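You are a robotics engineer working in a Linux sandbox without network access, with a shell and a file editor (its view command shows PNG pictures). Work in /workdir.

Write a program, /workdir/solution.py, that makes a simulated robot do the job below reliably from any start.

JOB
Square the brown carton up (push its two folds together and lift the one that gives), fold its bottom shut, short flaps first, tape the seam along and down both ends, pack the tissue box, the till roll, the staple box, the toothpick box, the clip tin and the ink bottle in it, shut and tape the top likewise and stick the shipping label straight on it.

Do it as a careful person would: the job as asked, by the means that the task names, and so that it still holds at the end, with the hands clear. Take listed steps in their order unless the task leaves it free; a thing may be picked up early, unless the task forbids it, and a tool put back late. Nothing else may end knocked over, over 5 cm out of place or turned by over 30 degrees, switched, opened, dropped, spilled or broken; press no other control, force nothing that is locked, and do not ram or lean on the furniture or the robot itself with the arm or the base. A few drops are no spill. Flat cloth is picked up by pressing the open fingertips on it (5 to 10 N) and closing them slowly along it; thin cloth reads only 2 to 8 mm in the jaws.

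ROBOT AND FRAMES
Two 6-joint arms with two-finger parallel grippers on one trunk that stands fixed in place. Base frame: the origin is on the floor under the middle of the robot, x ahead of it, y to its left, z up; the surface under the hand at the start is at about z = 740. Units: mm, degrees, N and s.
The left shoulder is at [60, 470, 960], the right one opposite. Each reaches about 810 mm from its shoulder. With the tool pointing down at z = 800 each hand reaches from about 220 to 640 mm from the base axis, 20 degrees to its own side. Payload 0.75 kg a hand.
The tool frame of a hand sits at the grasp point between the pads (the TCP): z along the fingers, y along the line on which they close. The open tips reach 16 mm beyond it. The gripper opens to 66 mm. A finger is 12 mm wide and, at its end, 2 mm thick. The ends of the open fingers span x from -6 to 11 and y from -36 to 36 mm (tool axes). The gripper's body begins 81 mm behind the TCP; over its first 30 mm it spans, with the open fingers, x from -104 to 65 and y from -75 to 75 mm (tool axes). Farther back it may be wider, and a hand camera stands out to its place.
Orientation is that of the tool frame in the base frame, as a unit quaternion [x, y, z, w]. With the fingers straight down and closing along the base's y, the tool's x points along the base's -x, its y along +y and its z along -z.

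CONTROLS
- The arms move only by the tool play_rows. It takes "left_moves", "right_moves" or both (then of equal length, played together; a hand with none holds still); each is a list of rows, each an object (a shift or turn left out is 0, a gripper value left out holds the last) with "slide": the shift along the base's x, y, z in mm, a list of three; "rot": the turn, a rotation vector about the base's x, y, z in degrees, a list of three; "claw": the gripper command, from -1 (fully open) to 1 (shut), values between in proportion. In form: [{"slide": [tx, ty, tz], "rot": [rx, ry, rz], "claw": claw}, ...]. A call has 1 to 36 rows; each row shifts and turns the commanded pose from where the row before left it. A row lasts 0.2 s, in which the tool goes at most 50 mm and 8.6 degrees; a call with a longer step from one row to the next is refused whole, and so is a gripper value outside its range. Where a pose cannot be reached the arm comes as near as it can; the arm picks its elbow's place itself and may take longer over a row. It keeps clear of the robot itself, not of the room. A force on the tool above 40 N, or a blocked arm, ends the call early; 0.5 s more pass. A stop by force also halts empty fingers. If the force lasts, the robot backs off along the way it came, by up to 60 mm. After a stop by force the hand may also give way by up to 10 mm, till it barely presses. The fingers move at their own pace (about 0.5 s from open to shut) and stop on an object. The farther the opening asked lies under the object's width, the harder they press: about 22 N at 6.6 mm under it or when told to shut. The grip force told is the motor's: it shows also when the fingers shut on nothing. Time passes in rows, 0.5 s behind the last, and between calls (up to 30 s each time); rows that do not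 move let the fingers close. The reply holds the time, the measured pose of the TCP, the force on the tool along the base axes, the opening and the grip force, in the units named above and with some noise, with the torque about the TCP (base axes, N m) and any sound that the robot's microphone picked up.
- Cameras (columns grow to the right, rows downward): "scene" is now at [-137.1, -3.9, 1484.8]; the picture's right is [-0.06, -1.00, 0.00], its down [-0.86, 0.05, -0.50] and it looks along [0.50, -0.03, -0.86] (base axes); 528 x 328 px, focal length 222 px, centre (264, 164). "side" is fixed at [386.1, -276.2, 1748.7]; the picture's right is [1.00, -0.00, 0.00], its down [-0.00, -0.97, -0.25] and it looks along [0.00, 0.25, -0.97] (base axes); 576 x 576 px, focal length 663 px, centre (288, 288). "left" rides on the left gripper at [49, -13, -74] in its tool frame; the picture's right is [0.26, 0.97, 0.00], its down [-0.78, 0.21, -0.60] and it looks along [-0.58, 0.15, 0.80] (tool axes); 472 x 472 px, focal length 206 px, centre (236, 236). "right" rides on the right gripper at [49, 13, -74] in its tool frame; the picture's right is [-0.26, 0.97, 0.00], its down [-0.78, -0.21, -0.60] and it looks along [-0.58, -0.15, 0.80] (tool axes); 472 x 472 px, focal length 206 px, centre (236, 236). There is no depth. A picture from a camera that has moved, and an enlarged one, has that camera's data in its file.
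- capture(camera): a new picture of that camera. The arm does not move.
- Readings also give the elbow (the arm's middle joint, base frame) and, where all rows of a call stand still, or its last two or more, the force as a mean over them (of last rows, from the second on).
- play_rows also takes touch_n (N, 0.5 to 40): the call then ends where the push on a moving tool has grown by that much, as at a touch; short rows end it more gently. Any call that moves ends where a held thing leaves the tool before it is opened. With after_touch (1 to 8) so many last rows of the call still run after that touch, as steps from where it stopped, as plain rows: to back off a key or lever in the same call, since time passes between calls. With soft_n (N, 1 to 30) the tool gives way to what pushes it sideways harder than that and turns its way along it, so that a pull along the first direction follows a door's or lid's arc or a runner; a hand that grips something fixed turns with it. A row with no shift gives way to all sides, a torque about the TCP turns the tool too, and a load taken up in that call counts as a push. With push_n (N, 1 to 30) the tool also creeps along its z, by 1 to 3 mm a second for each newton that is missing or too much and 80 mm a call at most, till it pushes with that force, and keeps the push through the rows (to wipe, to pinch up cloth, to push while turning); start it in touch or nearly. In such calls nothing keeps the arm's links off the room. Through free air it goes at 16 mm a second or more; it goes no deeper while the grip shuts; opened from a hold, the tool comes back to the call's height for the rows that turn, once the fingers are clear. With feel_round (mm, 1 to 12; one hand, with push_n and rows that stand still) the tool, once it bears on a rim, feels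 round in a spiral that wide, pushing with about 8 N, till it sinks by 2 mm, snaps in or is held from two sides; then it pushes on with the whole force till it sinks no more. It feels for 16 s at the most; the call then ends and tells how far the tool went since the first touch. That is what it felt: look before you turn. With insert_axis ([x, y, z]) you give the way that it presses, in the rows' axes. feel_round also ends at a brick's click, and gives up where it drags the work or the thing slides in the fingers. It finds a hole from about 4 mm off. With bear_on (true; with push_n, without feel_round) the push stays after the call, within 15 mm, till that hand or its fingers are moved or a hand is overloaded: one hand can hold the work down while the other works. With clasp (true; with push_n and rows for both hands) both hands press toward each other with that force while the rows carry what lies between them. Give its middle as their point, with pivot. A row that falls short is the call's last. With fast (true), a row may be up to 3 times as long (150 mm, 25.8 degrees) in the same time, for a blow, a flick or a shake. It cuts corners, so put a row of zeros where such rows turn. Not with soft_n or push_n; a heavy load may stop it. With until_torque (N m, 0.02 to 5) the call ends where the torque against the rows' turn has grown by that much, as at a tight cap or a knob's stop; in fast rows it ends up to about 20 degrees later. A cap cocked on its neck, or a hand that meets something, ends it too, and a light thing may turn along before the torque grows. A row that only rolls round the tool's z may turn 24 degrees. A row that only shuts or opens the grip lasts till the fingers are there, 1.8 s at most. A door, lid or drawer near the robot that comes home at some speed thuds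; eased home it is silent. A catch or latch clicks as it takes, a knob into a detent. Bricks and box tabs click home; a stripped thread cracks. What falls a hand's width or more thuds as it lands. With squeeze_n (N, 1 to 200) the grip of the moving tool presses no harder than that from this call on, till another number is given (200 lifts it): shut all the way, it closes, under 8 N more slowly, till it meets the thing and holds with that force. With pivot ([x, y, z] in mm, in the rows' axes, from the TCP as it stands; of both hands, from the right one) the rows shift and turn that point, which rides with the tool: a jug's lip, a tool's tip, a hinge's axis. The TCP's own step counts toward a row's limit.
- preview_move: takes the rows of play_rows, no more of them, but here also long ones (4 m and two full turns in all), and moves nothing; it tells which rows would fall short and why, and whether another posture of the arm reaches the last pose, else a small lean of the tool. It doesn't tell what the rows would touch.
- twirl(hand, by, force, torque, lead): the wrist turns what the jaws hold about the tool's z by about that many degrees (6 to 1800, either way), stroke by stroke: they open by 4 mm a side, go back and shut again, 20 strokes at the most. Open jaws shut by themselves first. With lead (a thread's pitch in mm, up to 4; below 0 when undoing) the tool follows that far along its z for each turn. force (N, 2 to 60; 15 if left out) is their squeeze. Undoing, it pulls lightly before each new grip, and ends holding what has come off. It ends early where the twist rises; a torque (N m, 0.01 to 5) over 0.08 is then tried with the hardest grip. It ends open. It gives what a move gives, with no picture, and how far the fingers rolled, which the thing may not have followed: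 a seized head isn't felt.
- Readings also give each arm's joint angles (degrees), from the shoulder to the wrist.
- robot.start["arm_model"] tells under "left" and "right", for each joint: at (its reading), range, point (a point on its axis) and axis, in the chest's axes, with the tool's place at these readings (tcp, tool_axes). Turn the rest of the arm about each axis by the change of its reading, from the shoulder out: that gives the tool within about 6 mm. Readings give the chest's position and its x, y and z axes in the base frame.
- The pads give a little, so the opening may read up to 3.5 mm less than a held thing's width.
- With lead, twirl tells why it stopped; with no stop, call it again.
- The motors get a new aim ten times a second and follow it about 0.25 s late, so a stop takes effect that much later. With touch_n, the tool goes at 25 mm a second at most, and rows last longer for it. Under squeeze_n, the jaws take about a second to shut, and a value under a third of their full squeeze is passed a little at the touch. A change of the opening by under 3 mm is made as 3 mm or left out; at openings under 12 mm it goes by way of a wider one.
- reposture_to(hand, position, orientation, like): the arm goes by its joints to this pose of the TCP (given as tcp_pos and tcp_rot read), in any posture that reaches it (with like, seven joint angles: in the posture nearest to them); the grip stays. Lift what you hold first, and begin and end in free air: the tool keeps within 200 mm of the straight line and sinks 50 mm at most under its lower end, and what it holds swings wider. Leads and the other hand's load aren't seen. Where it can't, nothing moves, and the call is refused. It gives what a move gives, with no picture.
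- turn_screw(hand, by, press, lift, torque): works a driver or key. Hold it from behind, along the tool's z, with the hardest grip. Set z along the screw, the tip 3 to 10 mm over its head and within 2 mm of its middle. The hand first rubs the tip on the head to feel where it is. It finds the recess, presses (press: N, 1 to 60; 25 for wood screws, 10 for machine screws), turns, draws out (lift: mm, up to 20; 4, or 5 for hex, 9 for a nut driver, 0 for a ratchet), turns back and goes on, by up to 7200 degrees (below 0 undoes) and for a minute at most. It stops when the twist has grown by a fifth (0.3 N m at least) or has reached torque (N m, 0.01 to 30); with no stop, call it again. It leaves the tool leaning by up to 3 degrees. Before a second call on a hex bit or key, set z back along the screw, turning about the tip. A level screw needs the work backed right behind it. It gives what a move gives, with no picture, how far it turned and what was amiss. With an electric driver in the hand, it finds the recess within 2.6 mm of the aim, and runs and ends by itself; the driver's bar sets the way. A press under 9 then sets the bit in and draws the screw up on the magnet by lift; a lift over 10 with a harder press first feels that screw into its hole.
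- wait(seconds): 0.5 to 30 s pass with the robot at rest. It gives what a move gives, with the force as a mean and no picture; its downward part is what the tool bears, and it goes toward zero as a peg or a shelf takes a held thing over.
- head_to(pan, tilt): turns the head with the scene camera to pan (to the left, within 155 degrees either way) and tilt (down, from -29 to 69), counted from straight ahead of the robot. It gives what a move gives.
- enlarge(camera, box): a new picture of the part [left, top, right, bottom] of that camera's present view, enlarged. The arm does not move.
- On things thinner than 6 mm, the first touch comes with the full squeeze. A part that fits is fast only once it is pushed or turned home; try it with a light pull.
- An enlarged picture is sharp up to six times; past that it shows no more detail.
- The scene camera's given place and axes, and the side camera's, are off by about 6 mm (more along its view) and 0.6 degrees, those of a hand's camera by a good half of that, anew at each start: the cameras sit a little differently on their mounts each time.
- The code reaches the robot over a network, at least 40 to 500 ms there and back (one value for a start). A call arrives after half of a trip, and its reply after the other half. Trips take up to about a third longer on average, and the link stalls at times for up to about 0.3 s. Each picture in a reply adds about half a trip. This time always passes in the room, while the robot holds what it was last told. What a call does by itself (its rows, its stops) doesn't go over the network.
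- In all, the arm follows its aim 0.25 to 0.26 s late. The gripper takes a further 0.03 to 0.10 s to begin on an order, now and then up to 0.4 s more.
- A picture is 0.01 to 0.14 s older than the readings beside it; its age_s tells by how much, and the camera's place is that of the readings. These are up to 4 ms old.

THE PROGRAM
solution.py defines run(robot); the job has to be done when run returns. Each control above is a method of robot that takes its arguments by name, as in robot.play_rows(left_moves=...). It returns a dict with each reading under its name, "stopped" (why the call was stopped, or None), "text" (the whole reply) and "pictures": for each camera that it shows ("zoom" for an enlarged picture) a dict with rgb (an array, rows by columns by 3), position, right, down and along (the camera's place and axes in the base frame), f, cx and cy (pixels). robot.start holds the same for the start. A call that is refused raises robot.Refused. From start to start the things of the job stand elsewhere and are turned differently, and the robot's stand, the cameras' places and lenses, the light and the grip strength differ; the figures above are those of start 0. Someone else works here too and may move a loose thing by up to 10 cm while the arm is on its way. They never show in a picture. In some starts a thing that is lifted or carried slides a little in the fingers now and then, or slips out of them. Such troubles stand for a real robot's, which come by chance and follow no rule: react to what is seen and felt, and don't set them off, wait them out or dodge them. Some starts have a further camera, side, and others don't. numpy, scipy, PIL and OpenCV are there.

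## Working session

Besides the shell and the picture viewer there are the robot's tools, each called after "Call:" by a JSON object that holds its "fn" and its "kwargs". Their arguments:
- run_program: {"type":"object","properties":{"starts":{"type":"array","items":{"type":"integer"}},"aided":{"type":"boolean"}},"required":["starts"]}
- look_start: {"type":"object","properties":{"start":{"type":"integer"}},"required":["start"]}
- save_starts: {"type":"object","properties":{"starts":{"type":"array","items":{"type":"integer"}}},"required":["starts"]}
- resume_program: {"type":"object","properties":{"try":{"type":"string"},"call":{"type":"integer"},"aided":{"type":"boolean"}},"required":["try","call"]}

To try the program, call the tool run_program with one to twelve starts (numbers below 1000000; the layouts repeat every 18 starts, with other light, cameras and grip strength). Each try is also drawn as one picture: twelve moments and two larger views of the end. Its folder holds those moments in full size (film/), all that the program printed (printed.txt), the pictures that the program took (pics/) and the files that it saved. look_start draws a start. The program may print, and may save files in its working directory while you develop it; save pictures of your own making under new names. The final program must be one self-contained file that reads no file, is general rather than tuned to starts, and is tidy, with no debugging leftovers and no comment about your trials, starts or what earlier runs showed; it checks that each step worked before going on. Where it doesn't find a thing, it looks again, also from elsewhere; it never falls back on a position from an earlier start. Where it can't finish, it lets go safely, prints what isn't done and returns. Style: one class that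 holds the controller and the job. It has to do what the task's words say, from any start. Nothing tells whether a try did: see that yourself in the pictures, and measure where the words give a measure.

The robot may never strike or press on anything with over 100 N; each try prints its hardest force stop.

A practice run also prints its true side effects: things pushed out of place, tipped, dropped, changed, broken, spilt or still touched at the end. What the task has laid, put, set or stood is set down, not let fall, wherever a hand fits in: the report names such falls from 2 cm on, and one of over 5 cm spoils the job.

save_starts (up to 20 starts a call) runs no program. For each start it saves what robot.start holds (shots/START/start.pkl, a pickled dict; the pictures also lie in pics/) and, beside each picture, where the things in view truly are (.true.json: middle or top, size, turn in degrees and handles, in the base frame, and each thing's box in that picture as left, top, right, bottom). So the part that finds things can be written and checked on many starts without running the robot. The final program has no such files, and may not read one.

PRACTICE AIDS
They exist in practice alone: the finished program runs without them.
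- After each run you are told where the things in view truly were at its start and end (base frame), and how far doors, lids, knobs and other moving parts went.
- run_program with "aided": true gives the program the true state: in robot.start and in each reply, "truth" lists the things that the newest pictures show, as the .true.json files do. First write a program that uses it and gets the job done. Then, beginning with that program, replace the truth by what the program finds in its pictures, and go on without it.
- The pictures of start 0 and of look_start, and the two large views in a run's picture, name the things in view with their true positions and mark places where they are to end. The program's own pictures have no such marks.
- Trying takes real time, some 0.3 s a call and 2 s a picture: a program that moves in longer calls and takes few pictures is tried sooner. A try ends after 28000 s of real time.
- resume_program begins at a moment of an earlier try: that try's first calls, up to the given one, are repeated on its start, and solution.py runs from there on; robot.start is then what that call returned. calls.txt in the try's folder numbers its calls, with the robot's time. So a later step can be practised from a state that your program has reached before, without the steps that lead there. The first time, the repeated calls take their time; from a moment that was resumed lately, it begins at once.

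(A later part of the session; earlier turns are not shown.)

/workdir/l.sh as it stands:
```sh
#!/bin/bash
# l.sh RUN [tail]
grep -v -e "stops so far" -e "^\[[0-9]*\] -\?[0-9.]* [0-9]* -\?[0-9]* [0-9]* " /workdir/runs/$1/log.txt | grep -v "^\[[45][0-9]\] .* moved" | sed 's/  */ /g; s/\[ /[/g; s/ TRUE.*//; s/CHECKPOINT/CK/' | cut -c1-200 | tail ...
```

Call:
{"fn": "run_program", "kwargs": {"starts": [73,74,75,76,77,78,79,80,81,82], "aided": true}}

```text
start 73: the program ran to its end; ended at 1361 s after 802 calls; force stops 0; side effects: none; picture: runs/132_start73/film.png
truly, at the start (base frame, mm): tissue box middle [415.0, 258.0, 768.0], turned 2.0 degrees; brown carton inside top [443.0, -63.0, 823.0], turned -111.0 degrees; till roll middle [421.0, 102.0, 776.0], turned -88.0 degrees; staple box middle [319.0, 254.0, 761.0], turned 2.0 degrees; toothpick box middle [325.0, 98.0, 763.0], turned 2.0 degrees; clip tin middle [322.0, 176.0, 762.0], turned -88.0 degrees; ink bottle middle [418.0, 180.0, 779.0], turned -88.0 degrees; shipping label middle [533.0, 184.0, 823.0], turned -88.0 degrees; brown carton back bottom flap middle [341.0, -195.0, 751.0], turned to 0.0 degrees (shut 90.0, open 0.0); brown carton back wall middle [426.0, -228.0, 751.0], turned to 178.0 degrees (shut 90.0, open 0.0); brown carton front bottom flap middle [400.0, -46.0, 742.0], turned to 0.0 degrees (shut 90.0, open 0.0); brown carton left bottom flap middle [413.0, -24.0, 748.0], turned to 0.0 degrees (shut 90.0, open 0.0); brown carton left wall middle [494.0, -56.0, 748.0], turned to 2.0 degrees (shut 90.0, open 0.0); brown carton back top flap middle [511.0, -262.0, 751.0], turned to 0.0 degrees (shut 90.0, open 0.0); goods board middle [453.0, 181.0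, 744.0], turned -88.0 degrees; brown carton front top flap middle [570.0, -113.0, 742.0], turned to 0.0 degrees (shut 90.0, open 0.0)
truly, at the end (base frame, mm): brown carton middle [450.0, -212.0, 792.0], turned -88.0 degrees; tissue box middle [398.0, -263.0, 767.0], turned -41.0 degrees; till roll middle [408.0, -154.0, 776.0], turned -103.0 degrees; staple box middle [343.0, -170.0, 760.0], turned -46.0 degrees; toothpick box middle [345.0, -173.0, 788.0], turned 134.0 degrees; clip tin middle [396.0, -266.0, 801.0], turned 9.0 degrees; ink bottle middle [325.0, -223.0, 775.0], turned -140.0 degrees; shipping label middle [325.0, -191.0, 845.0], turned -178.0 degrees; brown carton right top flap middle [369.0, -284.0, 839.0], turned to 90.0 degrees (shut 90.0, open 0.0); brown carton right wall middle [372.0, -325.0, 792.0], turned to 88.0 degrees (shut 90.0, open 0.0); red tape gun middle [500.0, -480.0, 777.0], turned 2.0 degrees; tape gun board middle [514.0, -484.0, 744.0], turned -88.0 degrees; brown carton back top flap middle [327.0, -222.0, 843.0], turned to 90.3 degrees (shut 90.0, open 0.0); brown carton front top flap middle [409.0, -214.0, 843.0], turned to 90.2 degrees (shut 90.0, open 0.0); brown carton back wall middle [287.0, -223.0, 792.0], turned to 92.0 degrees (shut 90.0, open 0.0); brown carton left top flap middle [367.0, -152.0, 839.0], turned to 90.0 degrees (shut 90.0, open 0.0)
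truly, parts that move: brown carton back bottom flap turns from 90 (shut) to 0 (open) degrees: 0 at the start, -7.7 to 90.3 on the way, 90 at the end; brown carton back wall turns from 90 (shut) to 0 (open) degrees: 178 at the start, 45 to 178 on the way, 92 at the end; brown carton front bottom flap turns from 90 (shut) to 0 (open) degrees: 0 at the start, -1.6 to 90.3 on the way, 90 at the end; brown carton left bottom flap turns from 90 (shut) to 0 (open) degrees: 0 at the start, -1 to 97.9 on the way, 89.7 at the end; brown carton left wall turns from 90 (shut) to 0 (open) degrees: 2 at the start, 2 to 135 on the way, 88 at the end; brown carton back top flap turns from 90 (shut) to 0 (open) degrees: 0 at the start, -1.2 to 90.3 on the way, 90.3 at the end; brown carton front top flap turns from 90 (shut) to 0 (open) degrees: 0 at the start, -7.4 to 90.3 on the way, 90.2 at the end; brown carton right bottom flap turns from 90 (shut) to 0 (open) degrees: -0 at the start, -0 to 105.3 on the way, 89.8 at the end

start 74: the program ran to its end; ended at 1498 s after 903 calls; force stops 0; side effects: none; picture: runs/132_start74/film.png
truly, at the start (base frame, mm): brown carton middle [441.0, -155.0, 742.0], turned -102.0 degrees; tissue box middle [403.0, 194.0, 768.0], turned 1.0 degrees; brown carton inside top [397.0, -146.0, 823.0], turned -102.0 degrees; till roll middle [406.0, 38.0, 776.0], turned -89.0 degrees; staple box middle [306.0, 192.0, 761.0], turned 1.0 degrees; toothpick box middle [309.0, 36.0, 763.0], turned 1.0 degrees; clip tin middle [308.0, 114.0, 762.0], turned -89.0 degrees; ink bottle middle [405.0, 116.0, 779.0], turned -89.0 degrees; shipping label middle [520.0, 118.0, 823.0], turned -89.0 degrees; goods board middle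 [440.0, 116.0, 744.0], turned -89.0 degrees; label feeder middle [546.0, 118.0, 785.0], turned -89.0 degrees; brown carton front bottom flap middle [351.0, -136.0, 742.0], turned to 0.0 degrees (shut 90.0, open 0.0); brown carton back bottom flap middle [317.0, -292.0, 751.0], turned to 0.0 degrees (shut 90.0, open 0.0); brown carton left bottom flap middle [361.0, -112.0, 748.0], turned to 0.0 degrees (shut 90.0, open 0.0); brown carton back wall middle [406.0, -312.0, 751.0], turned to 178.0 degrees (shut 90.0, open 0.0); brown carton left wall middle [446.0, -131.0, 748.0], turned to 2.0 degrees (shut 90.0, open 0.0)
truly, at the end (base frame, mm): brown carton middle [435.0, -210.0, 792.0], turned -90.0 degrees; tissue box middle [383.0, -265.0, 767.0], turned -45.0 degrees; brown carton inside top [353.0, -209.0, 748.0], turned -90.0 degrees; till roll middle [395.0, -151.0, 776.0], turned -128.0 degrees; staple box middle [329.0, -165.0, 760.0], turned -49.0 degrees; toothpick box middle [328.0, -165.0, 788.0], turned 132.0 degrees; clip tin middle [382.0, -266.0, 801.0], turned 167.0 degrees; ink bottle middle [298.0, -216.0, 775.0], turned 20.0 degrees; shipping label middle [314.0, -184.0, 845.0], turned 180.0 degrees; red tape gun middle [412.0, -549.0, 777.0], turned 3.0 degrees; tape gun board middle [425.0, -551.0, 744.0], turned -88.0 degrees; brown carton right top flap middle [351.0, -278.0, 839.0], turned to 90.0 degrees (shut 90.0, open 0.0); brown carton right wall middle [352.0, -319.0, 792.0], turned to 88.1 degrees (shut 90.0, open 0.0); brown carton back top flap middle [312.0, -214.0, 843.0], turned to 90.2 degrees (shut 90.0, open 0.0); brown carton front top flap middle [394.0, -210.0, 843.0], turned to 90.2 degrees (shut 90.0, open 0.0); brown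 carton back wall middle [271.0, -214.0, 792.0], turned to 91.9 degrees (shut 90.0, open 0.0)
truly, parts that move: brown carton front bottom flap turns from 90 (shut) to 0 (open) degrees: 0 at the start, -1.5 to 90.3 on the way, 90 at the end; brown carton back bottom flap turns from 90 (shut) to 0 (open) degrees: 0 at the start, -7.6 to 90.3 on the way, 90 at the end; brown carton left bottom flap turns from 90 (shut) to 0 (open) degrees: 0 at the start, 0 to 90 on the way, 89.7 at the end; brown carton back wall turns from 90 (shut) to 0 (open) degrees: 178 at the start, 45 to 178 on the way, 91.9 at the end; brown carton left wall turns from 90 (shut) to 0 (open) degrees: 2 at the start, 2 to 135 on the way, 88.1 at the end; brown carton back top flap turns from 90 (shut) to 0 (open) degrees: 0 at the start, -1.5 to 90.3 on the way, 90.2 at the end; brown carton right bottom flap turns from 90 (shut) to 0 (open) degrees: -0 at the start, -0 to 105.1 on the way, 89.8 at the end; brown carton left top flap turns from 90 (shut) to 0 (open) degrees: 0 at the start, -3.1 to 93.5 on the way, 89.9 at the end

start 75: the program ran to its end; ended at 634 s after 411 calls; force stops 0; side effects: tc carton front bottom is still touched; picture: runs/132_start75/film.png
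truly, at the start (base frame, mm): brown carton middle [462.0, -32.0, 742.0], turned -90.0 degrees; tissue box middle [451.0, 301.0, 768.0], turned -5.0 degrees; brown carton inside top [417.0, -31.0, 823.0], turned -90.0 degrees; till roll middle [438.0, 145.0, 776.0], turned -95.0 degrees; staple box middle [354.0, 308.0, 761.0], turned -5.0 degrees; toothpick box middle [341.0, 153.0, 763.0], turned -5.0 degrees; clip tin middle [348.0, 231.0, 762.0], turned -95.0 degrees; ink bottle middle [444.0, 223.0, 779.0], turned -95.0 degrees; shipping label middle [559.0, 213.0, 823.0], turned -95.0 degrees; goods board middle [479.0, 220.0, 744.0], turned -95.0 degrees; label feeder middle [585.0, 211.0, 785.0], turned -95.0 degrees; brown carton front bottom flap middle [370.0, -31.0, 742.0], turned to 0.0 degrees (shut 90.0, open 0.0); brown carton left bottom flap middle [374.0, -6.0, 748.0], turned to 0.0 degrees (shut 90.0, open 0.0); brown carton back bottom flap middle [370.0, -191.0, 751.0], turned to 0.0 degrees (shut 90.0, open 0.0); brown carton left wall middle [462.0, -6.0, 748.0], turned to 2.0 degrees (shut 90.0, open 0.0); brown carton back wall middle [462.0, -191.0, 751.0], turned to 178.0 degrees (shut 90.0, open 0.0)
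truly, at the end (base frame, mm): brown carton middle [371.0, -166.0, 871.0], turned -71.0 degrees; tissue box middle [451.0, 301.0, 768.0], turned -5.0 degrees; brown carton inside top [449.0, -140.0, 916.0], turned -71.0 degrees; till roll middle [446.0, 145.0, 776.0], turned -102.0 degrees; staple box middle [355.0, 309.0, 761.0], turned -5.0 degrees; toothpick box middle [342.0, 153.0, 763.0], turned -5.0 degrees; clip tin middle [348.0, 231.0, 762.0], turned -95.0 degrees; ink bottle middle [445.0, 223.0, 779.0], turned -95.0 degrees; shipping label middle [560.0, 214.0, 823.0], turned -95.0 degrees; brown carton left bottom flap middle [427.0, -80.0, 919.0], turned to 89.0 degrees (shut 90.0, open 0.0); brown carton front bottom flap middle [406.0, -154.0, 941.0], turned to 62.8 degrees (shut 90.0, open 0.0); brown carton left wall middle [416.0, -41.0, 871.0], turned to 87.9 degrees (shut 90.0, open 0.0); brown carton back bottom flap middle [529.0, -119.0, 963.0], turned to -1.5 degrees (shut 90.0, open 0.0); brown carton right bottom flap middle [472.0, -205.0, 920.0], turned to 87.0 degrees (shut 90.0, open 0.0); brown carton back wall middle [528.0, -119.0, 871.0], turned to 92.1 degrees (shut 90.0, open 0.0); brown carton left top flap middle [416.0, -40.0, 784.0], turned to -1.0 degrees (shut 90.0, open 0.0)
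truly, parts that move: brown carton front bottom flap turns from 90 (shut) to 0 (open) degrees: 0 at the start, -2.8 to 62.8 on the way, 62.8 at the end; brown carton left bottom flap turns from 90 (shut) to 0 (open) degrees: 0 at the start, 0 to 90.1 on the way, 89 at the end; brown carton back bottom flap turns from 90 (shut) to 0 (open) degrees: 0 at the start, -8.7 to 0 on the way, -1.5 at the end; brown carton left wall turns from 90 (shut) to 0 (open) degrees: 2 at the start, 2 to 135 on the way, 87.9 at the end; brown carton back wall turns from 90 (shut) to 0 (open) degrees: 178 at the start, 45 to 178 on the way, 92.1 at the end; brown carton left top flap turns from 90 (shut) to 0 (open) degrees: 0 at the start, -1.1 to 0 on the way, -1 at the end; brown carton front top flap turns from 90 (shut) to 0 (open) degrees: 0 at the start, 0 to 0 on the way, 0 at the end; brown carton right bottom flap turns from 90 (shut) to 0 (open) degrees: -0 at the start, -4.2 to 98.6 on the way, 87 at the end

start 76: the program ran to its end; ended at 1390 s after 861 calls; force stops 0; side effects: none; picture: runs/132_start76/film.png
truly, at the start (base frame, mm): tissue box middle [396.0, 193.0, 768.0], turned 96.0 degrees; brown carton inside top [474.0, -75.0, 823.0], turned -78.0 degrees; till roll middle [551.0, 209.0, 776.0], turned 6.0 degrees; staple box middle [406.0, 97.0, 761.0], turned 96.0 degrees; toothpick box middle [561.0, 112.0, 763.0], turned 96.0 degrees; clip tin middle [483.0, 105.0, 762.0], turned 6.0 degrees; ink bottle middle [474.0, 201.0, 779.0], turned 6.0 degrees; shipping label middle [462.0, 315.0, 823.0], turned 6.0 degrees; brown carton left bottom flap middle [426.0, -60.0, 748.0], turned to 0.0 degrees (shut 90.0, open 0.0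); brown carton front bottom flap middle [428.0, -85.0, 742.0], turned to 0.0 degrees (shut 90.0, open 0.0); brown carton left wall middle [512.0, -41.0, 748.0], turned to 2.0 degrees (shut 90.0, open 0.0); brown carton back bottom flap middle [462.0, -241.0, 751.0], turned to 0.0 degrees (shut 90.0, open 0.0); brown carton back wall middle [552.0, -221.0, 751.0], turned to 178.0 degrees (shut 90.0, open 0.0); label feeder middle [460.0, 341.0, 785.0], turned 6.0 degrees; goods board middle [470.0, 236.0, 744.0], turned 6.0 degrees; brown carton left top flap middle [597.0, -22.0, 748.0], turned to 0.0 degrees (shut 90.0, open 0.0)
truly, at the end (base frame, mm): brown carton middle [513.0, -197.0, 792.0], turned -87.0 degrees; tissue box middle [459.0, -255.0, 767.0], turned -40.0 degrees; brown carton inside top [431.0, -202.0, 748.0], turned -87.0 degrees; till roll middle [466.0, -141.0, 776.0], turned -69.0 degrees; staple box middle [402.0, -157.0, 760.0], turned 136.0 degrees; toothpick box middle [401.0, -157.0, 788.0], turned -44.0 degrees; clip tin middle [461.0, -253.0, 801.0], turned -53.0 degrees; ink bottle middle [384.0, -210.0, 775.0], turned -26.0 degrees; shipping label middle [392.0, -174.0, 845.0], turned -177.0 degrees; label feeder middle [460.0, 341.0, 785.0], turned 6.0 degrees; brown carton right top flap middle [435.0, -269.0, 839.0], turned to 90.0 degrees (shut 90.0, open 0.0); brown carton right wall middle [437.0, -309.0, 792.0], turned to 89.5 degrees (shut 90.0, open 0.0); brown carton back top flap middle [390.0, -206.0, 843.0], turned to 90.3 degrees (shut 90.0, open 0.0); red tape gun middle [576.0, -449.0, 777.0], turned 5.0 degrees; tape gun board middle [586.0, -453.0, 744.0], turned -86.0 degrees; brown carton back wall middle [349.0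, -208.0, 792.0], turned to 90.5 degrees (shut 90.0, open 0.0)
truly, parts that move: brown carton left bottom flap turns from 90 (shut) to 0 (open) degrees: 0 at the start, -0.1 to 96.4 on the way, 89.7 at the end; brown carton front bottom flap turns from 90 (shut) to 0 (open) degrees: 0 at the start, -2.5 to 90.3 on the way, 90 at the end; brown carton left wall turns from 90 (shut) to 0 (open) degrees: 2 at the start, 2 to 135 on the way, 89.5 at the end; brown carton back bottom flap turns from 90 (shut) to 0 (open) degrees: 0 at the start, -7.7 to 90.3 on the way, 90 at the end; brown carton back wall turns from 90 (shut) to 0 (open) degrees: 178 at the start, 45 to 178 on the way, 90.5 at the end; brown carton left top flap turns from 90 (shut) to 0 (open) degrees: 0 at the start, -0.9 to 103.9 on the way, 90 at the end; brown carton right bottom flap turns from 90 (shut) to 0 (open) degrees: -0 at the start, -0 to 105.3 on the way, 89.8 at the end; brown carton front top flap turns from 90 (shut) to 0 (open) degrees: 0 at the start, -6.1 to 90.3 on the way, 90.1 at the end

start 77: the program ran to its end; ended at 1454 s after 858 calls; force stops 0; side effects: none; picture: runs/132_start77/film.png
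truly, at the start (base frame, mm): brown carton middle [489.0, -182.0, 742.0], turned -91.0 degrees; tissue box middle [482.0, 43.0, 768.0], turned -178.0 degrees; brown carton inside top [445.0, -181.0, 823.0], turned -91.0 degrees; till roll middle [477.0, 199.0, 776.0], turned 92.0 degrees; staple box middle [579.0, 46.0, 761.0], turned -178.0 degrees; toothpick box middle [574.0, 202.0, 763.0], turned -178.0 degrees; clip tin middle [576.0, 124.0, 762.0], turned 92.0 degrees; ink bottle middle [479.0, 121.0, 779.0], turned 92.0 degrees; shipping label middle [365.0, 117.0, 823.0], turned 92.0 degrees; label feeder middle [339.0, 116.0, 785.0], turned 92.0 degrees; brown carton left bottom flap middle [402.0, -156.0, 748.0], turned to 0.0 degrees (shut 90.0, open 0.0); brown carton front bottom flap middle [398.0, -181.0, 742.0], turned to 0.0 degrees (shut 90.0, open 0.0); brown carton back bottom flap middle [396.0, -341.0, 751.0], turned to 0.0 degrees (shut 90.0, open 0.0); brown carton left wall middle [489.0, -156.0, 748.0], turned to 2.0 degrees (shut 90.0, open 0.0); brown carton back wall middle [488.0, -341.0, 751.0], turned to 178.0 degrees (shut 90.0, open 0.0); goods board middle [445.0, 119.0, 744.0], turned 92.0 degrees
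truly, at the end (base frame, mm): brown carton middle [449.0, -205.0, 792.0], turned -88.0 degrees; tissue box middle [395.0, -265.0, 767.0], turned -41.0 degrees; till roll middle [405.0, -150.0, 776.0], turned 116.0 degrees; staple box middle [338.0, -162.0, 760.0], turned 134.0 degrees; toothpick box middle [339.0, -162.0, 788.0], turned 134.0 degrees; clip tin middle [398.0, -265.0, 801.0], turned -49.0 degrees; ink bottle middle [317.0, -219.0, 775.0], turned -98.0 degrees; shipping label middle [326.0, -178.0, 845.0], turned -178.0 degrees; red tape gun middle [406.0, -594.0, 777.0], turned 4.0 degrees; tape gun board middle [423.0, -598.0, 744.0], turned -86.0 degrees; brown carton right top flap middle [368.0, -277.0, 839.0], turned to 90.0 degrees (shut 90.0, open 0.0); brown carton right wall middle [370.0, -317.0, 792.0], turned to 88.0 degrees (shut 90.0, open 0.0); brown carton back top flap middle [326.0, -215.0, 843.0], turned to 90.3 degrees (shut 90.0, open 0.0); brown carton front top flap middle [408.0, -206.0, 843.0], turned to 90.2 degrees (shut 90.0, open 0.0); brown carton back wall middle [285.0, -216.0, 792.0], turned to 92.0 degrees (shut 90.0, open 0.0)
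truly, parts that move: brown carton left bottom flap turns from 90 (shut) to 0 (open) degrees: 0 at the start, 0 to 99.2 on the way, 89.7 at the end; brown carton front bottom flap turns from 90 (shut) to 0 (open) degrees: 0 at the start, -1.5 to 90.3 on the way, 90 at the end; brown carton back bottom flap turns from 90 (shut) to 0 (open) degrees: 0 at the start, -7.9 to 90.3 on the way, 90 at the end; brown carton left wall turns from 90 (shut) to 0 (open) degrees: 2 at the start, 2 to 135 on the way, 88 at the end; brown carton back wall turns from 90 (shut) to 0 (open) degrees: 178 at the start, 45 to 178 on the way, 92 at the end; brown carton back top flap turns from 90 (shut) to 0 (open) degrees: 0 at the start, 0 to 90.3 on the way, 90.3 at the end; brown carton right bottom flap turns from 90 (shut) to 0 (open) degrees: -0 at the start, -0.1 to 103.4 on the way, 89.8 at the end; brown carton left top flap turns from 90 (shut) to 0 (open) degrees: 0 at the start, -2.6 to 97.2 on the way, 90 at the end

start 78: the program ran to its end; ended at 1390 s after 889 calls; force stops 0; side effects: none; picture: runs/132_start78/film.png
truly, at the start (base frame, mm): brown carton middle [451.0, -121.0, 742.0], turned -82.0 degrees; tissue box middle [427.0, 229.0, 768.0], turned 2.0 degrees; brown carton inside top [407.0, -127.0, 823.0], turned -82.0 degrees; till roll middle [433.0, 73.0, 776.0], turned -88.0 degrees; staple box middle [330.0, 225.0, 761.0], turned 2.0 degrees; toothpick box middle [336.0, 69.0, 763.0], turned 2.0 degrees; clip tin middle [333.0, 147.0, 762.0], turned -88.0 degrees; ink bottle middle [430.0, 151.0, 779.0], turned -88.0 degrees; shipping label middle [545.0, 155.0, 823.0], turned -88.0 degrees; brown carton left bottom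 flap middle [361.0, -108.0, 748.0], turned to 0.0 degrees (shut 90.0, open 0.0); brown carton front bottom flap middle [361.0, -133.0, 742.0], turned to 0.0 degrees (shut 90.0, open 0.0); brown carton left wall middle [448.0, -96.0, 748.0], turned to 2.0 degrees (shut 90.0, open 0.0); brown carton back bottom flap middle [383.0, -292.0, 751.0], turned to 0.0 degrees (shut 90.0, open 0.0); goods board middle [465.0, 152.0, 744.0], turned -88.0 degrees; brown carton left top flap middle [535.0, -84.0, 748.0], turned to 0.0 degrees (shut 90.0, open 0.0); brown carton back wall middle [473.0, -279.0, 751.0], turned to 178.0 degrees (shut 90.0, open 0.0)
truly, at the end (base frame, mm): brown carton middle [452.0, -200.0, 792.0], turned -88.0 degrees; tissue box middle [400.0, -257.0, 767.0], turned -41.0 degrees; brown carton inside top [370.0, -203.0, 748.0], turned -88.0 degrees; till roll middle [408.0, -143.0, 776.0], turned -104.0 degrees; staple box middle [338.0, -159.0, 760.0], turned 135.0 degrees; toothpick box middle [340.0, -157.0, 788.0], turned 136.0 degrees; clip tin middle [398.0, -258.0, 801.0], turned 169.0 degrees; ink bottle middle [321.0, -212.0, 775.0], turned -37.0 degrees; shipping label middle [331.0, -183.0, 845.0], turned -177.0 degrees; red tape gun middle [423.0, -488.0, 777.0], turned 0.0 degrees; tape gun board middle [438.0, -489.0, 744.0], turned -91.0 degrees; brown carton right top flap middle [372.0, -272.0, 839.0], turned to 90.0 degrees (shut 90.0, open 0.0); brown carton right wall middle [374.0, -313.0, 792.0], turned to 88.0 degrees (shut 90.0, open 0.0); brown carton back top flap middle [329.0, -210.0, 843.0], turned to 90.3 degrees (shut 90.0, open 0.0); brown carton front top flap middle [411.0, -202.0, 843.0], turned to 90.2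 degrees (shut 90.0, open 0.0); brown carton back wall middle [288.0, -212.0, 792.0], turned to 92.0 degrees (shut 90.0, open 0.0)
truly, parts that move: brown carton left bottom flap turns from 90 (shut) to 0 (open) degrees: 0 at the start, -0.3 to 97.9 on the way, 89.7 at the end; brown carton front bottom flap turns from 90 (shut) to 0 (open) degrees: 0 at the start, -1.5 to 90.3 on the way, 90 at the end; brown carton left wall turns from 90 (shut) to 0 (open) degrees: 2 at the start, 2 to 135 on the way, 88 at the end; brown carton back bottom flap turns from 90 (shut) to 0 (open) degrees: 0 at the start, -7.7 to 90.3 on the way, 90 at the end; brown carton left top flap turns from 90 (shut) to 0 (open) degrees: 0 at the start, -2.2 to 100.1 on the way, 90 at the end; brown carton back wall turns from 90 (shut) to 0 (open) degrees: 178 at the start, 45 to 178 on the way, 92 at the end; brown carton right bottom flap turns from 90 (shut) to 0 (open) degrees: -0 at the start, -0.1 to 102.2 on the way, 89.8 at the end; brown carton front top flap turns from 90 (shut) to 0 (open) degrees: 0 at the start, -7 to 90.3 on the way, 90.2 at the end

start 79: the program ran to its end; ended at 1513 s after 887 calls; force stops 0; side effects: none; picture: runs/132_start79/film.png
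truly, at the start (base frame, mm): brown carton middle [503.0, -136.0, 742.0], turned -98.0 degrees; tissue box middle [421.0, 195.0, 768.0], turned 68.0 degrees; brown carton inside top [458.0, -129.0, 823.0], turned -98.0 degrees; till roll middle [565.0, 136.0, 776.0], turned -22.0 degrees; staple box middle [384.0, 105.0, 761.0], turned 68.0 degrees; toothpick box middle [529.0, 46.0, 763.0], turned 68.0 degrees; clip tin middle [456.0, 76.0, 762.0], turned -22.0 degrees; ink bottle middle [493.0, 166.0, 779.0], turned -22.0 degrees; shipping label middle [536.0, 272.0, 823.0], turned -22.0 degrees; brown carton back bottom flap middle [390.0, -282.0, 751.0], turned to 0.0 degrees (shut 90.0, open 0.0); brown carton front bottom flap middle [412.0, -123.0, 742.0], turned to 0.0 degrees (shut 90.0, open 0.0); brown carton left bottom flap middle [419.0, -99.0, 748.0], turned to 0.0 degrees (shut 90.0, open 0.0); brown carton back wall middle [481.0, -294.0, 751.0], turned to 178.0 degrees (shut 90.0, open 0.0); brown carton left wall middle [506.0, -111.0, 748.0], turned to 2.0 degrees (shut 90.0, open 0.0); brown carton left top flap middle [593.0, -123.0, 748.0], turned to 0.0 degrees (shut 90.0, open 0.0); brown carton back top flap middle [571.0, -306.0, 751.0], turned to 0.0 degrees (shut 90.0, open 0.0)
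truly, at the end (base frame, mm): brown carton middle [457.0, -203.0, 792.0], turned -90.0 degrees; tissue box middle [403.0, -258.0, 767.0], turned 136.0 degrees; brown carton inside top [375.0, -203.0, 748.0], turned -90.0 degrees; till roll middle [413.0, -142.0, 776.0], turned -99.0 degrees; staple box middle [349.0, -155.0, 760.0], turned 132.0 degrees; toothpick box middle [351.0, -156.0, 788.0], turned 133.0 degrees; clip tin middle [403.0, -257.0, 801.0], turned -125.0 degrees; ink bottle middle [330.0, -208.0, 775.0], turned 44.0 degrees; shipping label middle [334.0, -182.0, 845.0], turned 179.0 degrees; red tape gun middle [456.0, -512.0, 777.0], turned -10.0 degrees; tape gun board middle [466.0, -519.0, 744.0], turned -100.0 degrees; brown carton right top flap middle [374.0, -271.0, 839.0], turned to 90.0 degrees (shut 90.0, open 0.0); brown carton right wall middle [375.0, -312.0, 792.0], turned to 88.0 degrees (shut 90.0, open 0.0); brown carton back top flap middle [334.0, -208.0, 843.0], turned to 90.3 degrees (shut 90.0, open 0.0); brown carton front top flap middle [417.0, -203.0, 843.0], turned to 90.2 degrees (shut 90.0, open 0.0); brown carton back wall middle [294.0, -208.0, 792.0], turned to 92.0 degrees (shut 90.0, open 0.0)
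truly, parts that move: brown carton back bottom flap turns from 90 (shut) to 0 (open) degrees: 0 at the start, -6.8 to 90.3 on the way, 90 at the end; brown carton front bottom flap turns from 90 (shut) to 0 (open) degrees: 0 at the start, -1.6 to 90.3 on the way, 90 at the end; brown carton left bottom flap turns from 90 (shut) to 0 (open) degrees: 0 at the start, -0.7 to 97.6 on the way, 89.7 at the end; brown carton back wall turns from 90 (shut) to 0 (open) degrees: 178 at the start, 45 to 178 on the way, 92 at the end; brown carton left wall turns from 90 (shut) to 0 (open) degrees: 2 at the start, 2 to 135 on the way, 88 at the end; brown carton left top flap turns from 90 (shut) to 0 (open) degrees: 0 at the start, -2.7 to 99.3 on the way, 90 at the end; brown carton back top flap turns from 90 (shut) to 0 (open) degrees: 0 at the start, 0 to 90.3 on the way, 90.3 at the end; brown carton right bottom flap turns from 90 (shut) to 0 (open) degrees: -0 at the start, -0 to 102.6 on the way, 89.8 at the end

start 80: the program ran to its end; ended at 1524 s after 937 calls; force stops 0; side effects: none; picture: runs/132_start80/film.png
truly, at the start (base frame, mm): tissue box middle [524.0, 239.0, 768.0], turned -23.0 degrees; brown carton inside top [447.0, -123.0, 823.0], turned -94.0 degrees; till roll middle [465.0, 95.0, 776.0], turned -113.0 degrees; staple box middle [435.0, 276.0, 761.0], turned -23.0 degrees; toothpick box middle [375.0, 132.0, 763.0], turned -23.0 degrees; clip tin middle [405.0, 204.0, 762.0], turned -113.0 degrees; ink bottle middle [495.0, 167.0, 779.0], turned -113.0 degrees; shipping label middle [601.0, 123.0, 823.0], turned -113.0 degrees; brown carton left bottom flap middle [406.0, -95.0, 748.0], turned to 0.0 degrees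 (shut 90.0, open 0.0); brown carton front bottom flap middle [400.0, -120.0, 742.0], turned to 0.0 degrees (shut 90.0, open 0.0); brown carton left wall middle [493.0, -100.0, 748.0], turned to 2.0 degrees (shut 90.0, open 0.0); brown carton back bottom flap middle [390.0, -279.0, 751.0], turned to 0.0 degrees (shut 90.0, open 0.0); brown carton back wall middle [481.0, -285.0, 751.0], turned to 178.0 degrees (shut 90.0, open 0.0); brown carton left top flap middle [580.0, -106.0, 748.0], turned to 0.0 degrees (shut 90.0, open 0.0); brown carton front top flap middle [582.0, -131.0, 742.0], turned to 0.0 degrees (shut 90.0, open 0.0); brown carton back top flap middle [572.0, -291.0, 751.0], turned to 0.0 degrees (shut 90.0, open 0.0)
truly, at the end (base frame, mm): brown carton middle [449.0, -196.0, 792.0], turned -87.0 degrees; tissue box middle [395.0, -254.0, 767.0], turned -40.0 degrees; brown carton inside top [367.0, -200.0, 748.0], turned -87.0 degrees; till roll middle [401.0, -139.0, 776.0], turned 92.0 degrees; staple box middle [338.0, -156.0, 760.0], turned 136.0 degrees; toothpick box middle [338.0, -157.0, 788.0], turned 136.0 degrees; clip tin middle [397.0, -254.0, 801.0], turned -14.0 degrees; ink bottle middle [316.0, -212.0, 775.0], turned -145.0 degrees; shipping label middle [324.0, -175.0, 845.0], turned -175.0 degrees; red tape gun middle [404.0, -492.0, 777.0], turned -7.0 degrees; tape gun board middle [420.0, -496.0, 744.0], turned -97.0 degrees; brown carton right top flap middle [370.0, -268.0, 839.0], turned to 90.0 degrees (shut 90.0, open 0.0); brown carton right wall middle [373.0, -308.0, 792.0], turned to 89.0 degrees (shut 90.0, open 0.0); brown carton back top flap middle [326.0, -205.0, 843.0], turned to 90.3 degrees (shut 90.0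, open 0.0); brown carton front top flap middle [408.0, -198.0, 843.0], turned to 90.2 degrees (shut 90.0, open 0.0); brown carton back wall middle [285.0, -207.0, 792.0], turned to 91.0 degrees (shut 90.0, open 0.0)
truly, parts that move: brown carton left bottom flap turns from 90 (shut) to 0 (open) degrees: 0 at the start, 0 to 93.2 on the way, 89.7 at the end; brown carton front bottom flap turns from 90 (shut) to 0 (open) degrees: 0 at the start, -2 to 90.3 on the way, 90 at the end; brown carton left wall turns from 90 (shut) to 0 (open) degrees: 2 at the start, 2 to 135 on the way, 89 at the end; brown carton back bottom flap turns from 90 (shut) to 0 (open) degrees: 0 at the start, -7.1 to 90.3 on the way, 90 at the end; brown carton back wall turns from 90 (shut) to 0 (open) degrees: 178 at the start, 45 to 178 on the way, 91 at the end; brown carton left top flap turns from 90 (shut) to 0 (open) degrees: 0 at the start, -2.7 to 96.5 on the way, 90 at the end; brown carton front top flap turns from 90 (shut) to 0 (open) degrees: 0 at the start, -6.6 to 90.3 on the way, 90.2 at the end; brown carton back top flap turns from 90 (shut) to 0 (open) degrees: 0 at the start, 0 to 90.3 on the way, 90.3 at the end

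start 81: the program ran to its end; ended at 1547 s after 926 calls; force stops 0; side effects: none; picture: runs/132_start81/film.png
truly, at the start (base frame, mm): brown carton middle [448.0, -75.0, 742.0], turned -72.0 degrees; tissue box middle [557.0, 157.0, 768.0], turned -172.0 degrees; brown carton inside top [406.0, -89.0, 823.0], turned -72.0 degrees; till roll middle [536.0, 312.0, 776.0], turned 98.0 degrees; staple box middle [653.0, 170.0, 761.0], turned -172.0 degrees; toothpick box middle [632.0, 325.0, 763.0], turned -172.0 degrees; clip tin middle [642.0, 247.0, 762.0], turned 98.0 degrees; ink bottle middle [546.0, 235.0, 779.0], turned 98.0 degrees; shipping label middle [432.0, 219.0, 823.0], turned 98.0 degrees; label feeder middle [407.0, 216.0, 785.0], turned 98.0 degrees; goods board middle [512.0, 230.0, 744.0], turned 98.0 degrees; brown carton left bottom flap middle [357.0, -79.0, 748.0], turned to 0.0 degrees (shut 90.0, open 0.0); brown carton front bottom flap middle [362.0, -104.0, 742.0], turned to 0.0 degrees (shut 90.0, open 0.0); brown carton left wall middle [440.0, -51.0, 748.0], turned to 2.0 degrees (shut 90.0, open 0.0); brown carton back bottom flap middle [412.0, -256.0, 751.0], turned to 0.0 degrees (shut 90.0, open 0.0); brown carton left top flap middle [523.0, -24.0, 748.0], turned to 0.0 degrees (shut 90.0, open 0.0)
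truly, at the end (base frame, mm): brown carton middle [449.0, -198.0, 792.0], turned -88.0 degrees; tissue box middle [399.0, -254.0, 767.0], turned -41.0 degrees; brown carton inside top [368.0, -200.0, 748.0], turned -88.0 degrees; till roll middle [407.0, -141.0, 776.0], turned -58.0 degrees; staple box middle [342.0, -153.0, 760.0], turned -46.0 degrees; toothpick box middle [337.0, -151.0, 788.0], turned 134.0 degrees; clip tin middle [398.0, -257.0, 801.0], turned -90.0 degrees; ink bottle middle [316.0, -209.0, 775.0], turned 67.0 degrees; shipping label middle [326.0, -170.0, 845.0], turned -180.0 degrees; red tape gun middle [407.0, -472.0, 777.0], turned -2.0 degrees; tape gun board middle [423.0, -476.0, 744.0], turned -92.0 degrees; brown carton right top flap middle [368.0, -269.0, 839.0], turned to 90.0 degrees (shut 90.0, open 0.0); brown carton right wall middle [371.0, -310.0, 792.0], turned to 88.0 degrees (shut 90.0, open 0.0); brown carton back top flap middle [327.0, -207.0, 843.0], turned to 90.2 degrees (shut 90.0, open 0.0); brown carton front top flap middle [409.0, -199.0, 843.0], turned to 90.2 degrees (shut 90.0, open 0.0); brown carton back wall middle [286.0, -208.0, 792.0], turned to 92.0 degrees (shut 90.0, open 0.0)
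truly, parts that move: brown carton left bottom flap turns from 90 (shut) to 0 (open) degrees: 0 at the start, -0.3 to 100.4 on the way, 89.7 at the end; brown carton front bottom flap turns from 90 (shut) to 0 (open) degrees: 0 at the start, -1.5 to 90.3 on the way, 90 at the end; brown carton left wall turns from 90 (shut) to 0 (open) degrees: 2 at the start, 2 to 135 on the way, 88 at the end; brown carton back bottom flap turns from 90 (shut) to 0 (open) degrees: 0 at the start, -7 to 90.3 on the way, 90 at the end; brown carton left top flap turns from 90 (shut) to 0 (open) degrees: 0 at the start, -1.4 to 99.6 on the way, 90 at the end; brown carton front top flap turns from 90 (shut) to 0 (open) degrees: 0 at the start, -5.8 to 90.3 on the way, 90.2 at the end; brown carton back wall turns from 90 (shut) to 0 (open) degrees: 178 at the start, 45 to 178 on the way, 92 at the end; brown carton back top flap turns from 90 (shut) to 0 (open) degrees: 0 at the start, 0 to 90.3 on the way, 90.2 at the end

start 82: the program ran to its end; ended at 1475 s after 884 calls; force stops 1, the hardest at 40 N; side effects: none; picture: runs/132_start82/film.png
truly, at the start (base frame, mm): tissue box middle [453.0, 236.0, 768.0], turned 7.0 degrees; brown carton inside top [436.0, -119.0, 823.0], turned -101.0 degrees; till roll middle [473.0, 81.0, 776.0], turned -83.0 degrees; staple box middle [357.0, 224.0, 761.0], turned 7.0 degrees; toothpick box middle [377.0, 69.0, 763.0], turned 7.0 degrees; clip tin middle [367.0, 146.0, 762.0], turned -83.0 degrees; ink bottle middle [463.0, 159.0, 779.0], turned -83.0 degrees; shipping label middle [577.0, 173.0, 823.0], turned -83.0 degrees; goods board middle [498.0, 163.0, 744.0], turned -83.0 degrees; brown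 carton left bottom flap middle [399.0, -87.0, 748.0], turned to 0.0 degrees (shut 90.0, open 0.0); brown carton front bottom flap middle [390.0, -110.0, 742.0], turned to 0.0 degrees (shut 90.0, open 0.0); label feeder middle [603.0, 176.0, 785.0], turned -83.0 degrees; brown carton left wall middle [484.0, -103.0, 748.0], turned to 2.0 degrees (shut 90.0, open 0.0); brown carton back bottom flap middle [359.0, -267.0, 751.0], turned to 0.0 degrees (shut 90.0, open 0.0); brown carton back wall middle [449.0, -285.0, 751.0], turned to 178.0 degrees (shut 90.0, open 0.0); brown carton left top flap middle [570.0, -120.0, 748.0], turned to 0.0 degrees (shut 90.0, open 0.0)
truly, at the end (base frame, mm): brown carton middle [462.0, -189.0, 792.0], turned -82.0 degrees; tissue box middle [416.0, -248.0, 767.0], turned -33.0 degrees; brown carton inside top [381.0, -200.0, 748.0], turned -82.0 degrees; till roll middle [410.0, -135.0, 776.0], turned -92.0 degrees; staple box middle [347.0, -157.0, 760.0], turned 141.0 degrees; toothpick box middle [350.0, -158.0, 788.0], turned 142.0 degrees; clip tin middle [417.0, -248.0, 801.0], turned -180.0 degrees; ink bottle middle [336.0, -214.0, 775.0], turned -29.0 degrees; shipping label middle [340.0, -180.0, 845.0], turned -171.0 degrees; red tape gun middle [432.0, -470.0, 777.0], turned -10.0 degrees; tape gun board middle [444.0, -477.0, 744.0], turned -100.0 degrees; brown carton right top flap middle [390.0, -267.0, 839.0], turned to 90.0 degrees (shut 90.0, open 0.0); brown carton right wall middle [396.0, -307.0, 792.0], turned to 89.4 degrees (shut 90.0, open 0.0); brown carton back top flap middle [340.0, -208.0, 843.0], turned to 90.3 degrees (shut 90.0, open 0.0); brown carton front top flap middle [422.0, -195.0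, 843.0], turned to 90.2 degrees (shut 90.0, open 0.0); brown carton back wall middle [300.0, -214.0, 792.0], turned to 90.6 degrees (shut 90.0, open 0.0)
truly, parts that move: brown carton left bottom flap turns from 90 (shut) to 0 (open) degrees: 0 at the start, -0.1 to 98.8 on the way, 89.7 at the end; brown carton front bottom flap turns from 90 (shut) to 0 (open) degrees: 0 at the start, -1.9 to 90.3 on the way, 90 at the end; brown carton left wall turns from 90 (shut) to 0 (open) degrees: 2 at the start, 2 to 135 on the way, 89.4 at the end; brown carton back bottom flap turns from 90 (shut) to 0 (open) degrees: 0 at the start, -6.8 to 90.3 on the way, 90 at the end; brown carton back wall turns from 90 (shut) to 0 (open) degrees: 178 at the start, 45 to 178 on the way, 90.6 at the end; brown carton left top flap turns from 90 (shut) to 0 (open) degrees: 0 at the start, -2.3 to 99.6 on the way, 90 at the end; brown carton back top flap turns from 90 (shut) to 0 (open) degrees: 0 at the start, -1.4 to 90.3 on the way, 90.3 at the end; brown carton right bottom flap turns from 90 (shut) to 0 (open) degrees: -0 at the start, -0 to 102.4 on the way, 89.8 at the end
```

```bash
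cd /workdir; ./l.sh 132_start75 50; for s in 73 74 76 77 78 79 80 81 82; do echo == $s; grep -h -e "tape [0-9]" -e "^label" -e ABORT -e STOP -e CRASH -e "ALL DONE" -e "prise" -e HEARD -e MOVED runs/132_start$s/log.txt | cut -c1-150; done
```

```text
views 21 flat [459.9 -36. -90.6]
CK 65 square_up t=93
[76] box L [443 -118 -90 2 0 0 0 0] q=0.64 off [4 1 2 0] err [-3 -4 0 0 0 0 0 0] dz -1
prise 0.5 False ground 19.0 dent 99
[101] box L [404 -110 -91 2 0 0 0 0] q=0.68x4 off [1 16 -1 0] err [-3 -4 -1 0 0 0 0 0] dz -0
[110] box L [442 -94 -92 1 0 0 0 0] q=0.67 off [6 -6 3 0] err [-2 -5 0 0 0 0 0 0] dz -1
[143] box L [397 -127 -89 2 0 0 0 0] q=0.72x2 off [-3 -8 2 -1] err [-2 -4 0 0 0 0 0 0] dz -1
prise 2 False ground 1.1 dent 10
[146] box L [396 -126 -89 2 0 0 0 0] q=0.69x4 off [-4 -12 1 1] err [-3 -3 0 1 0 0 0 0] dz 0
[155] box L [426 -106 -93 2 0 0 0 0] q=0.64 off [11 -8 7 0] err [-3 -4 0 0 0 0 0 0] dz -1
[164] box L [433 -115 -93 1 0 0 0 0] q=0.68 off [-5 4 0 0] err [-2 -5 0 -1 0 0 0 0] dz -1
[195] box L [397 -105 -90 2 0 0 0 0] q=0.69x2 off [0 8 1 0] err [-3 -4 0 0 0 0 0 0] dz 0
prise 0 False ground 1.0 dent 10
prise 3 False ground 1.1 dent 10
[230] box L [399 -116 -91 2 0 0 0 0] q=0.69x4 off [0 -5 0 0] err [-3 -3 0 0 0 0 0 0] dz 0
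prise 1 False ground 1.2 dent 10
[256] box L [401 -118 -87 1 0 0 0 0] q=0.68x4 off [2 -9 4 -1] err [0 -5 0 -1 0 0 0 0] dz -2
[287] box L [402 -109 -82 1 0 0 0 0] q=0.69x2 off [0 -9 5 0] err [-1 -4 0 -1 0 0 0 0] dz -1
prise 2 False ground 3.0 dent 10
[290] box L [402 -116 -81 1 0 0 0 0] q=0.70x4 off [-1 -19 6 0] err [-1 -5 0 -1 0 0 0 0] dz -1
[299] box L [405 -121 -87 1 0 0 0 0] q=0.65 off [5 -3 4 0] err [-2 -5 0 -1 0 0 0 0] dz -1
[332] box L [403 -77 -88 38 0 0 0 0] q=0.67x2 off [5 21 0 37] err [1 -5 0 1 0 0 0 0] dz -5
prise 0 True ground 1.2 dent 10
[342] th=135 span=146 | l e=[1 -2 -4] r=0 f=[-1 -2 5] op=24 | r e=[0 0 2] r=1 f=[3 -4 5] op=24
 [358] STOP stopped in row 2 (right hand): the held thing left the tool; the commanded pose is now the measured one
[358] RESYNC right [-0.7 -0. -0.1 -0.9 0.7 0.7]
[360] release | r e=[14 -14 22] r=4 f=[-6 1 -5] op=3
[365] box U [462 -160 -74 67 -1 -1 2 1] q=0.64x2 off [7 -5 1 -9] err [-1 -5 0 0 -1 0 2 1] dz -1
CK 365 shut t=554
[373] release | r e=[-2 1 -1] r=0 f=[-1 -1 -3] op=3
[378] box U [461 -158 -70 85 -2 0 1 22] q=0.61 off [6 -3 5 -5] err [-1 -5 0 0 -1 1 1 1] dz -1
[386] release | r e=[-1 5 2] r=1 f=[0 -1 -2] op=3
[391] box U [449 -152 -72 87 -3 24 1 22] q=0.59 off [-6 3 3 -3] err [-1 -5 0 0 -1 2 1 1] dz -1
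[400] box U [448 -148 -72 88 -2 101 0 105] q=0.62 off [-1 4 0 1] err [-2 -4 0 0 -1 2 1 15] dz -1
CRASH RuntimeError('the right arm does not reach [509. -119. 1041.]') [('shut', 1597), ('fold_far_flap', 1562), ('go', 988)]
== 73
prise 0.5 True ground 2.3 dent 8
   [122] STOP stopped in row 1 (right hand): the held thing left the tool; the commanded pose is now the measured one
[322] tape 999999999999999999999 455555555 776655544
   [341] STOP stopped in row 2 (right hand): the held thing left the tool; the commanded pose is now the measured one
[758] tape 999999999999999999999 788988777 444455655
CRASH AttributeError("'Dev' object has no attribute 'fitted'") [('label_box', 2163), ('check_label', 2426)]
== 74
prise 0.5 True ground 2.9 dent 10
   [128] STOP stopped in row 1 (right hand): the held thing left the tool; the commanded pose is now the measured one
   [219] STOP stopped in row 6 (right hand): the held thing left the tool; the commanded pose is now the measured one
[289] ABORT InterruptedError('the roller has slipped off the carton')
[444] tape 999999999999999999999 544555556 987765564
[861] tape 999999999999999999999 333333334 555655565
CRASH AttributeError("'Dev' object has no attribute 'fitted'") [('label_box', 2163), ('check_label', 2426)]
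== 76
prise 0.5 True ground 6.0 dent 8
[335] tape 999999999999999999999 777766661 877776666
   [355] STOP stopped in row 3 (right hand): the held thing left the tool; the commanded pose is now the measured one
[811] tape 999999999999999999999 888888872 766554555
CRASH AttributeError("'Dev' object has no attribute 'fitted'") [('label_box', 2163), ('check_label', 2426)]
== 77
prise 0.5 True ground 3.1 dent 9
[322] tape 999999999999999999999 777667665 654333333
   [339] STOP stopped in row 1 (right hand): the held thing left the tool; the commanded pose is now the measured one
[461] closer left tissue box MOVED q=0.25
[819] tape 999999999999999999999 334323330 665666666
CRASH AttributeError("'Dev' object has no attribute 'fitted'") [('label_box', 2163), ('check_label', 2426)]
== 78
prise 0.5 True ground 4.2 dent 7
   [165] STOP stopped in row 3 (right hand): the held thing left the tool; the commanded pose is now the measured one
[375] tape 999999999999999999999 577777650 999999988
   [394] STOP stopped in row 3 (right hand): the held thing left the tool; the commanded pose is now the measured one
[440] closer right staple box MOVED q=0.02
[844] tape 999999999999999999999 333333334 876654433
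CRASH AttributeError("'Dev' object has no attribute 'fitted'") [('label_box', 2163), ('check_label', 2426)]
== 79
prise 0.5 True ground 3.0 dent 8
   [143] STOP stopped in row 2 (right hand): the held thing left the tool; the commanded pose is now the measured one
[343] tape 999999999999999999999 766655444 998777666
   [460] STOP stopped in row 5 (left hand): the held thing left the tool; the commanded pose is now the measured one
[843] tape 999999999999999999999 454445444 877666655
CRASH AttributeError("'Dev' object has no attribute 'fitted'") [('label_box', 2163), ('check_label', 2426)]
== 80
prise 0.5 True ground 2.3 dent 10
   [136] STOP stopped in row 1 (right hand): the held thing left the tool; the commanded pose is now the measured one
[340] tape 999999999999999999999 555545431 999999999
   [361] STOP stopped in row 1 (right hand): the held thing left the tool; the commanded pose is now the measured one
[407] closer right staple box MOVED q=0.00
[891] tape 999999999999999999999 555565565 999999999
CRASH AttributeError("'Dev' object has no attribute 'fitted'") [('label_box', 2163), ('check_label', 2426)]
== 81
prise 0.5 True ground 4.4 dent 9
[323] tape 999999999999999999999 655555530 999999999
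   [503] STOP stopped in row 1 (right hand): the held thing left the tool; the commanded pose is now the measured one
[857] tape 999999999999999999999 777777777 999999988
CRASH AttributeError("'Dev' object has no attribute 'fitted'") [('label_box', 2163), ('check_label', 2426)]
== 82
prise 0.5 True ground 3.8 dent 7
   [165] STOP stopped in row 4 (left hand): the force on the tool passed its limit at 40 N (the readings are from after the 
prise 2 True ground 4.0 dent 7
   [195] STOP stopped in row 3 (right hand): the held thing left the tool; the commanded pose is now the measured one
[401] tape 999999999999999999999 345555650 999999999
[839] tape 999999999999999999999 555545552 999999999
CRASH AttributeError("'Dev' object has no attribute 'fitted'") [('label_box', 2163), ('check_label', 2426)]
```

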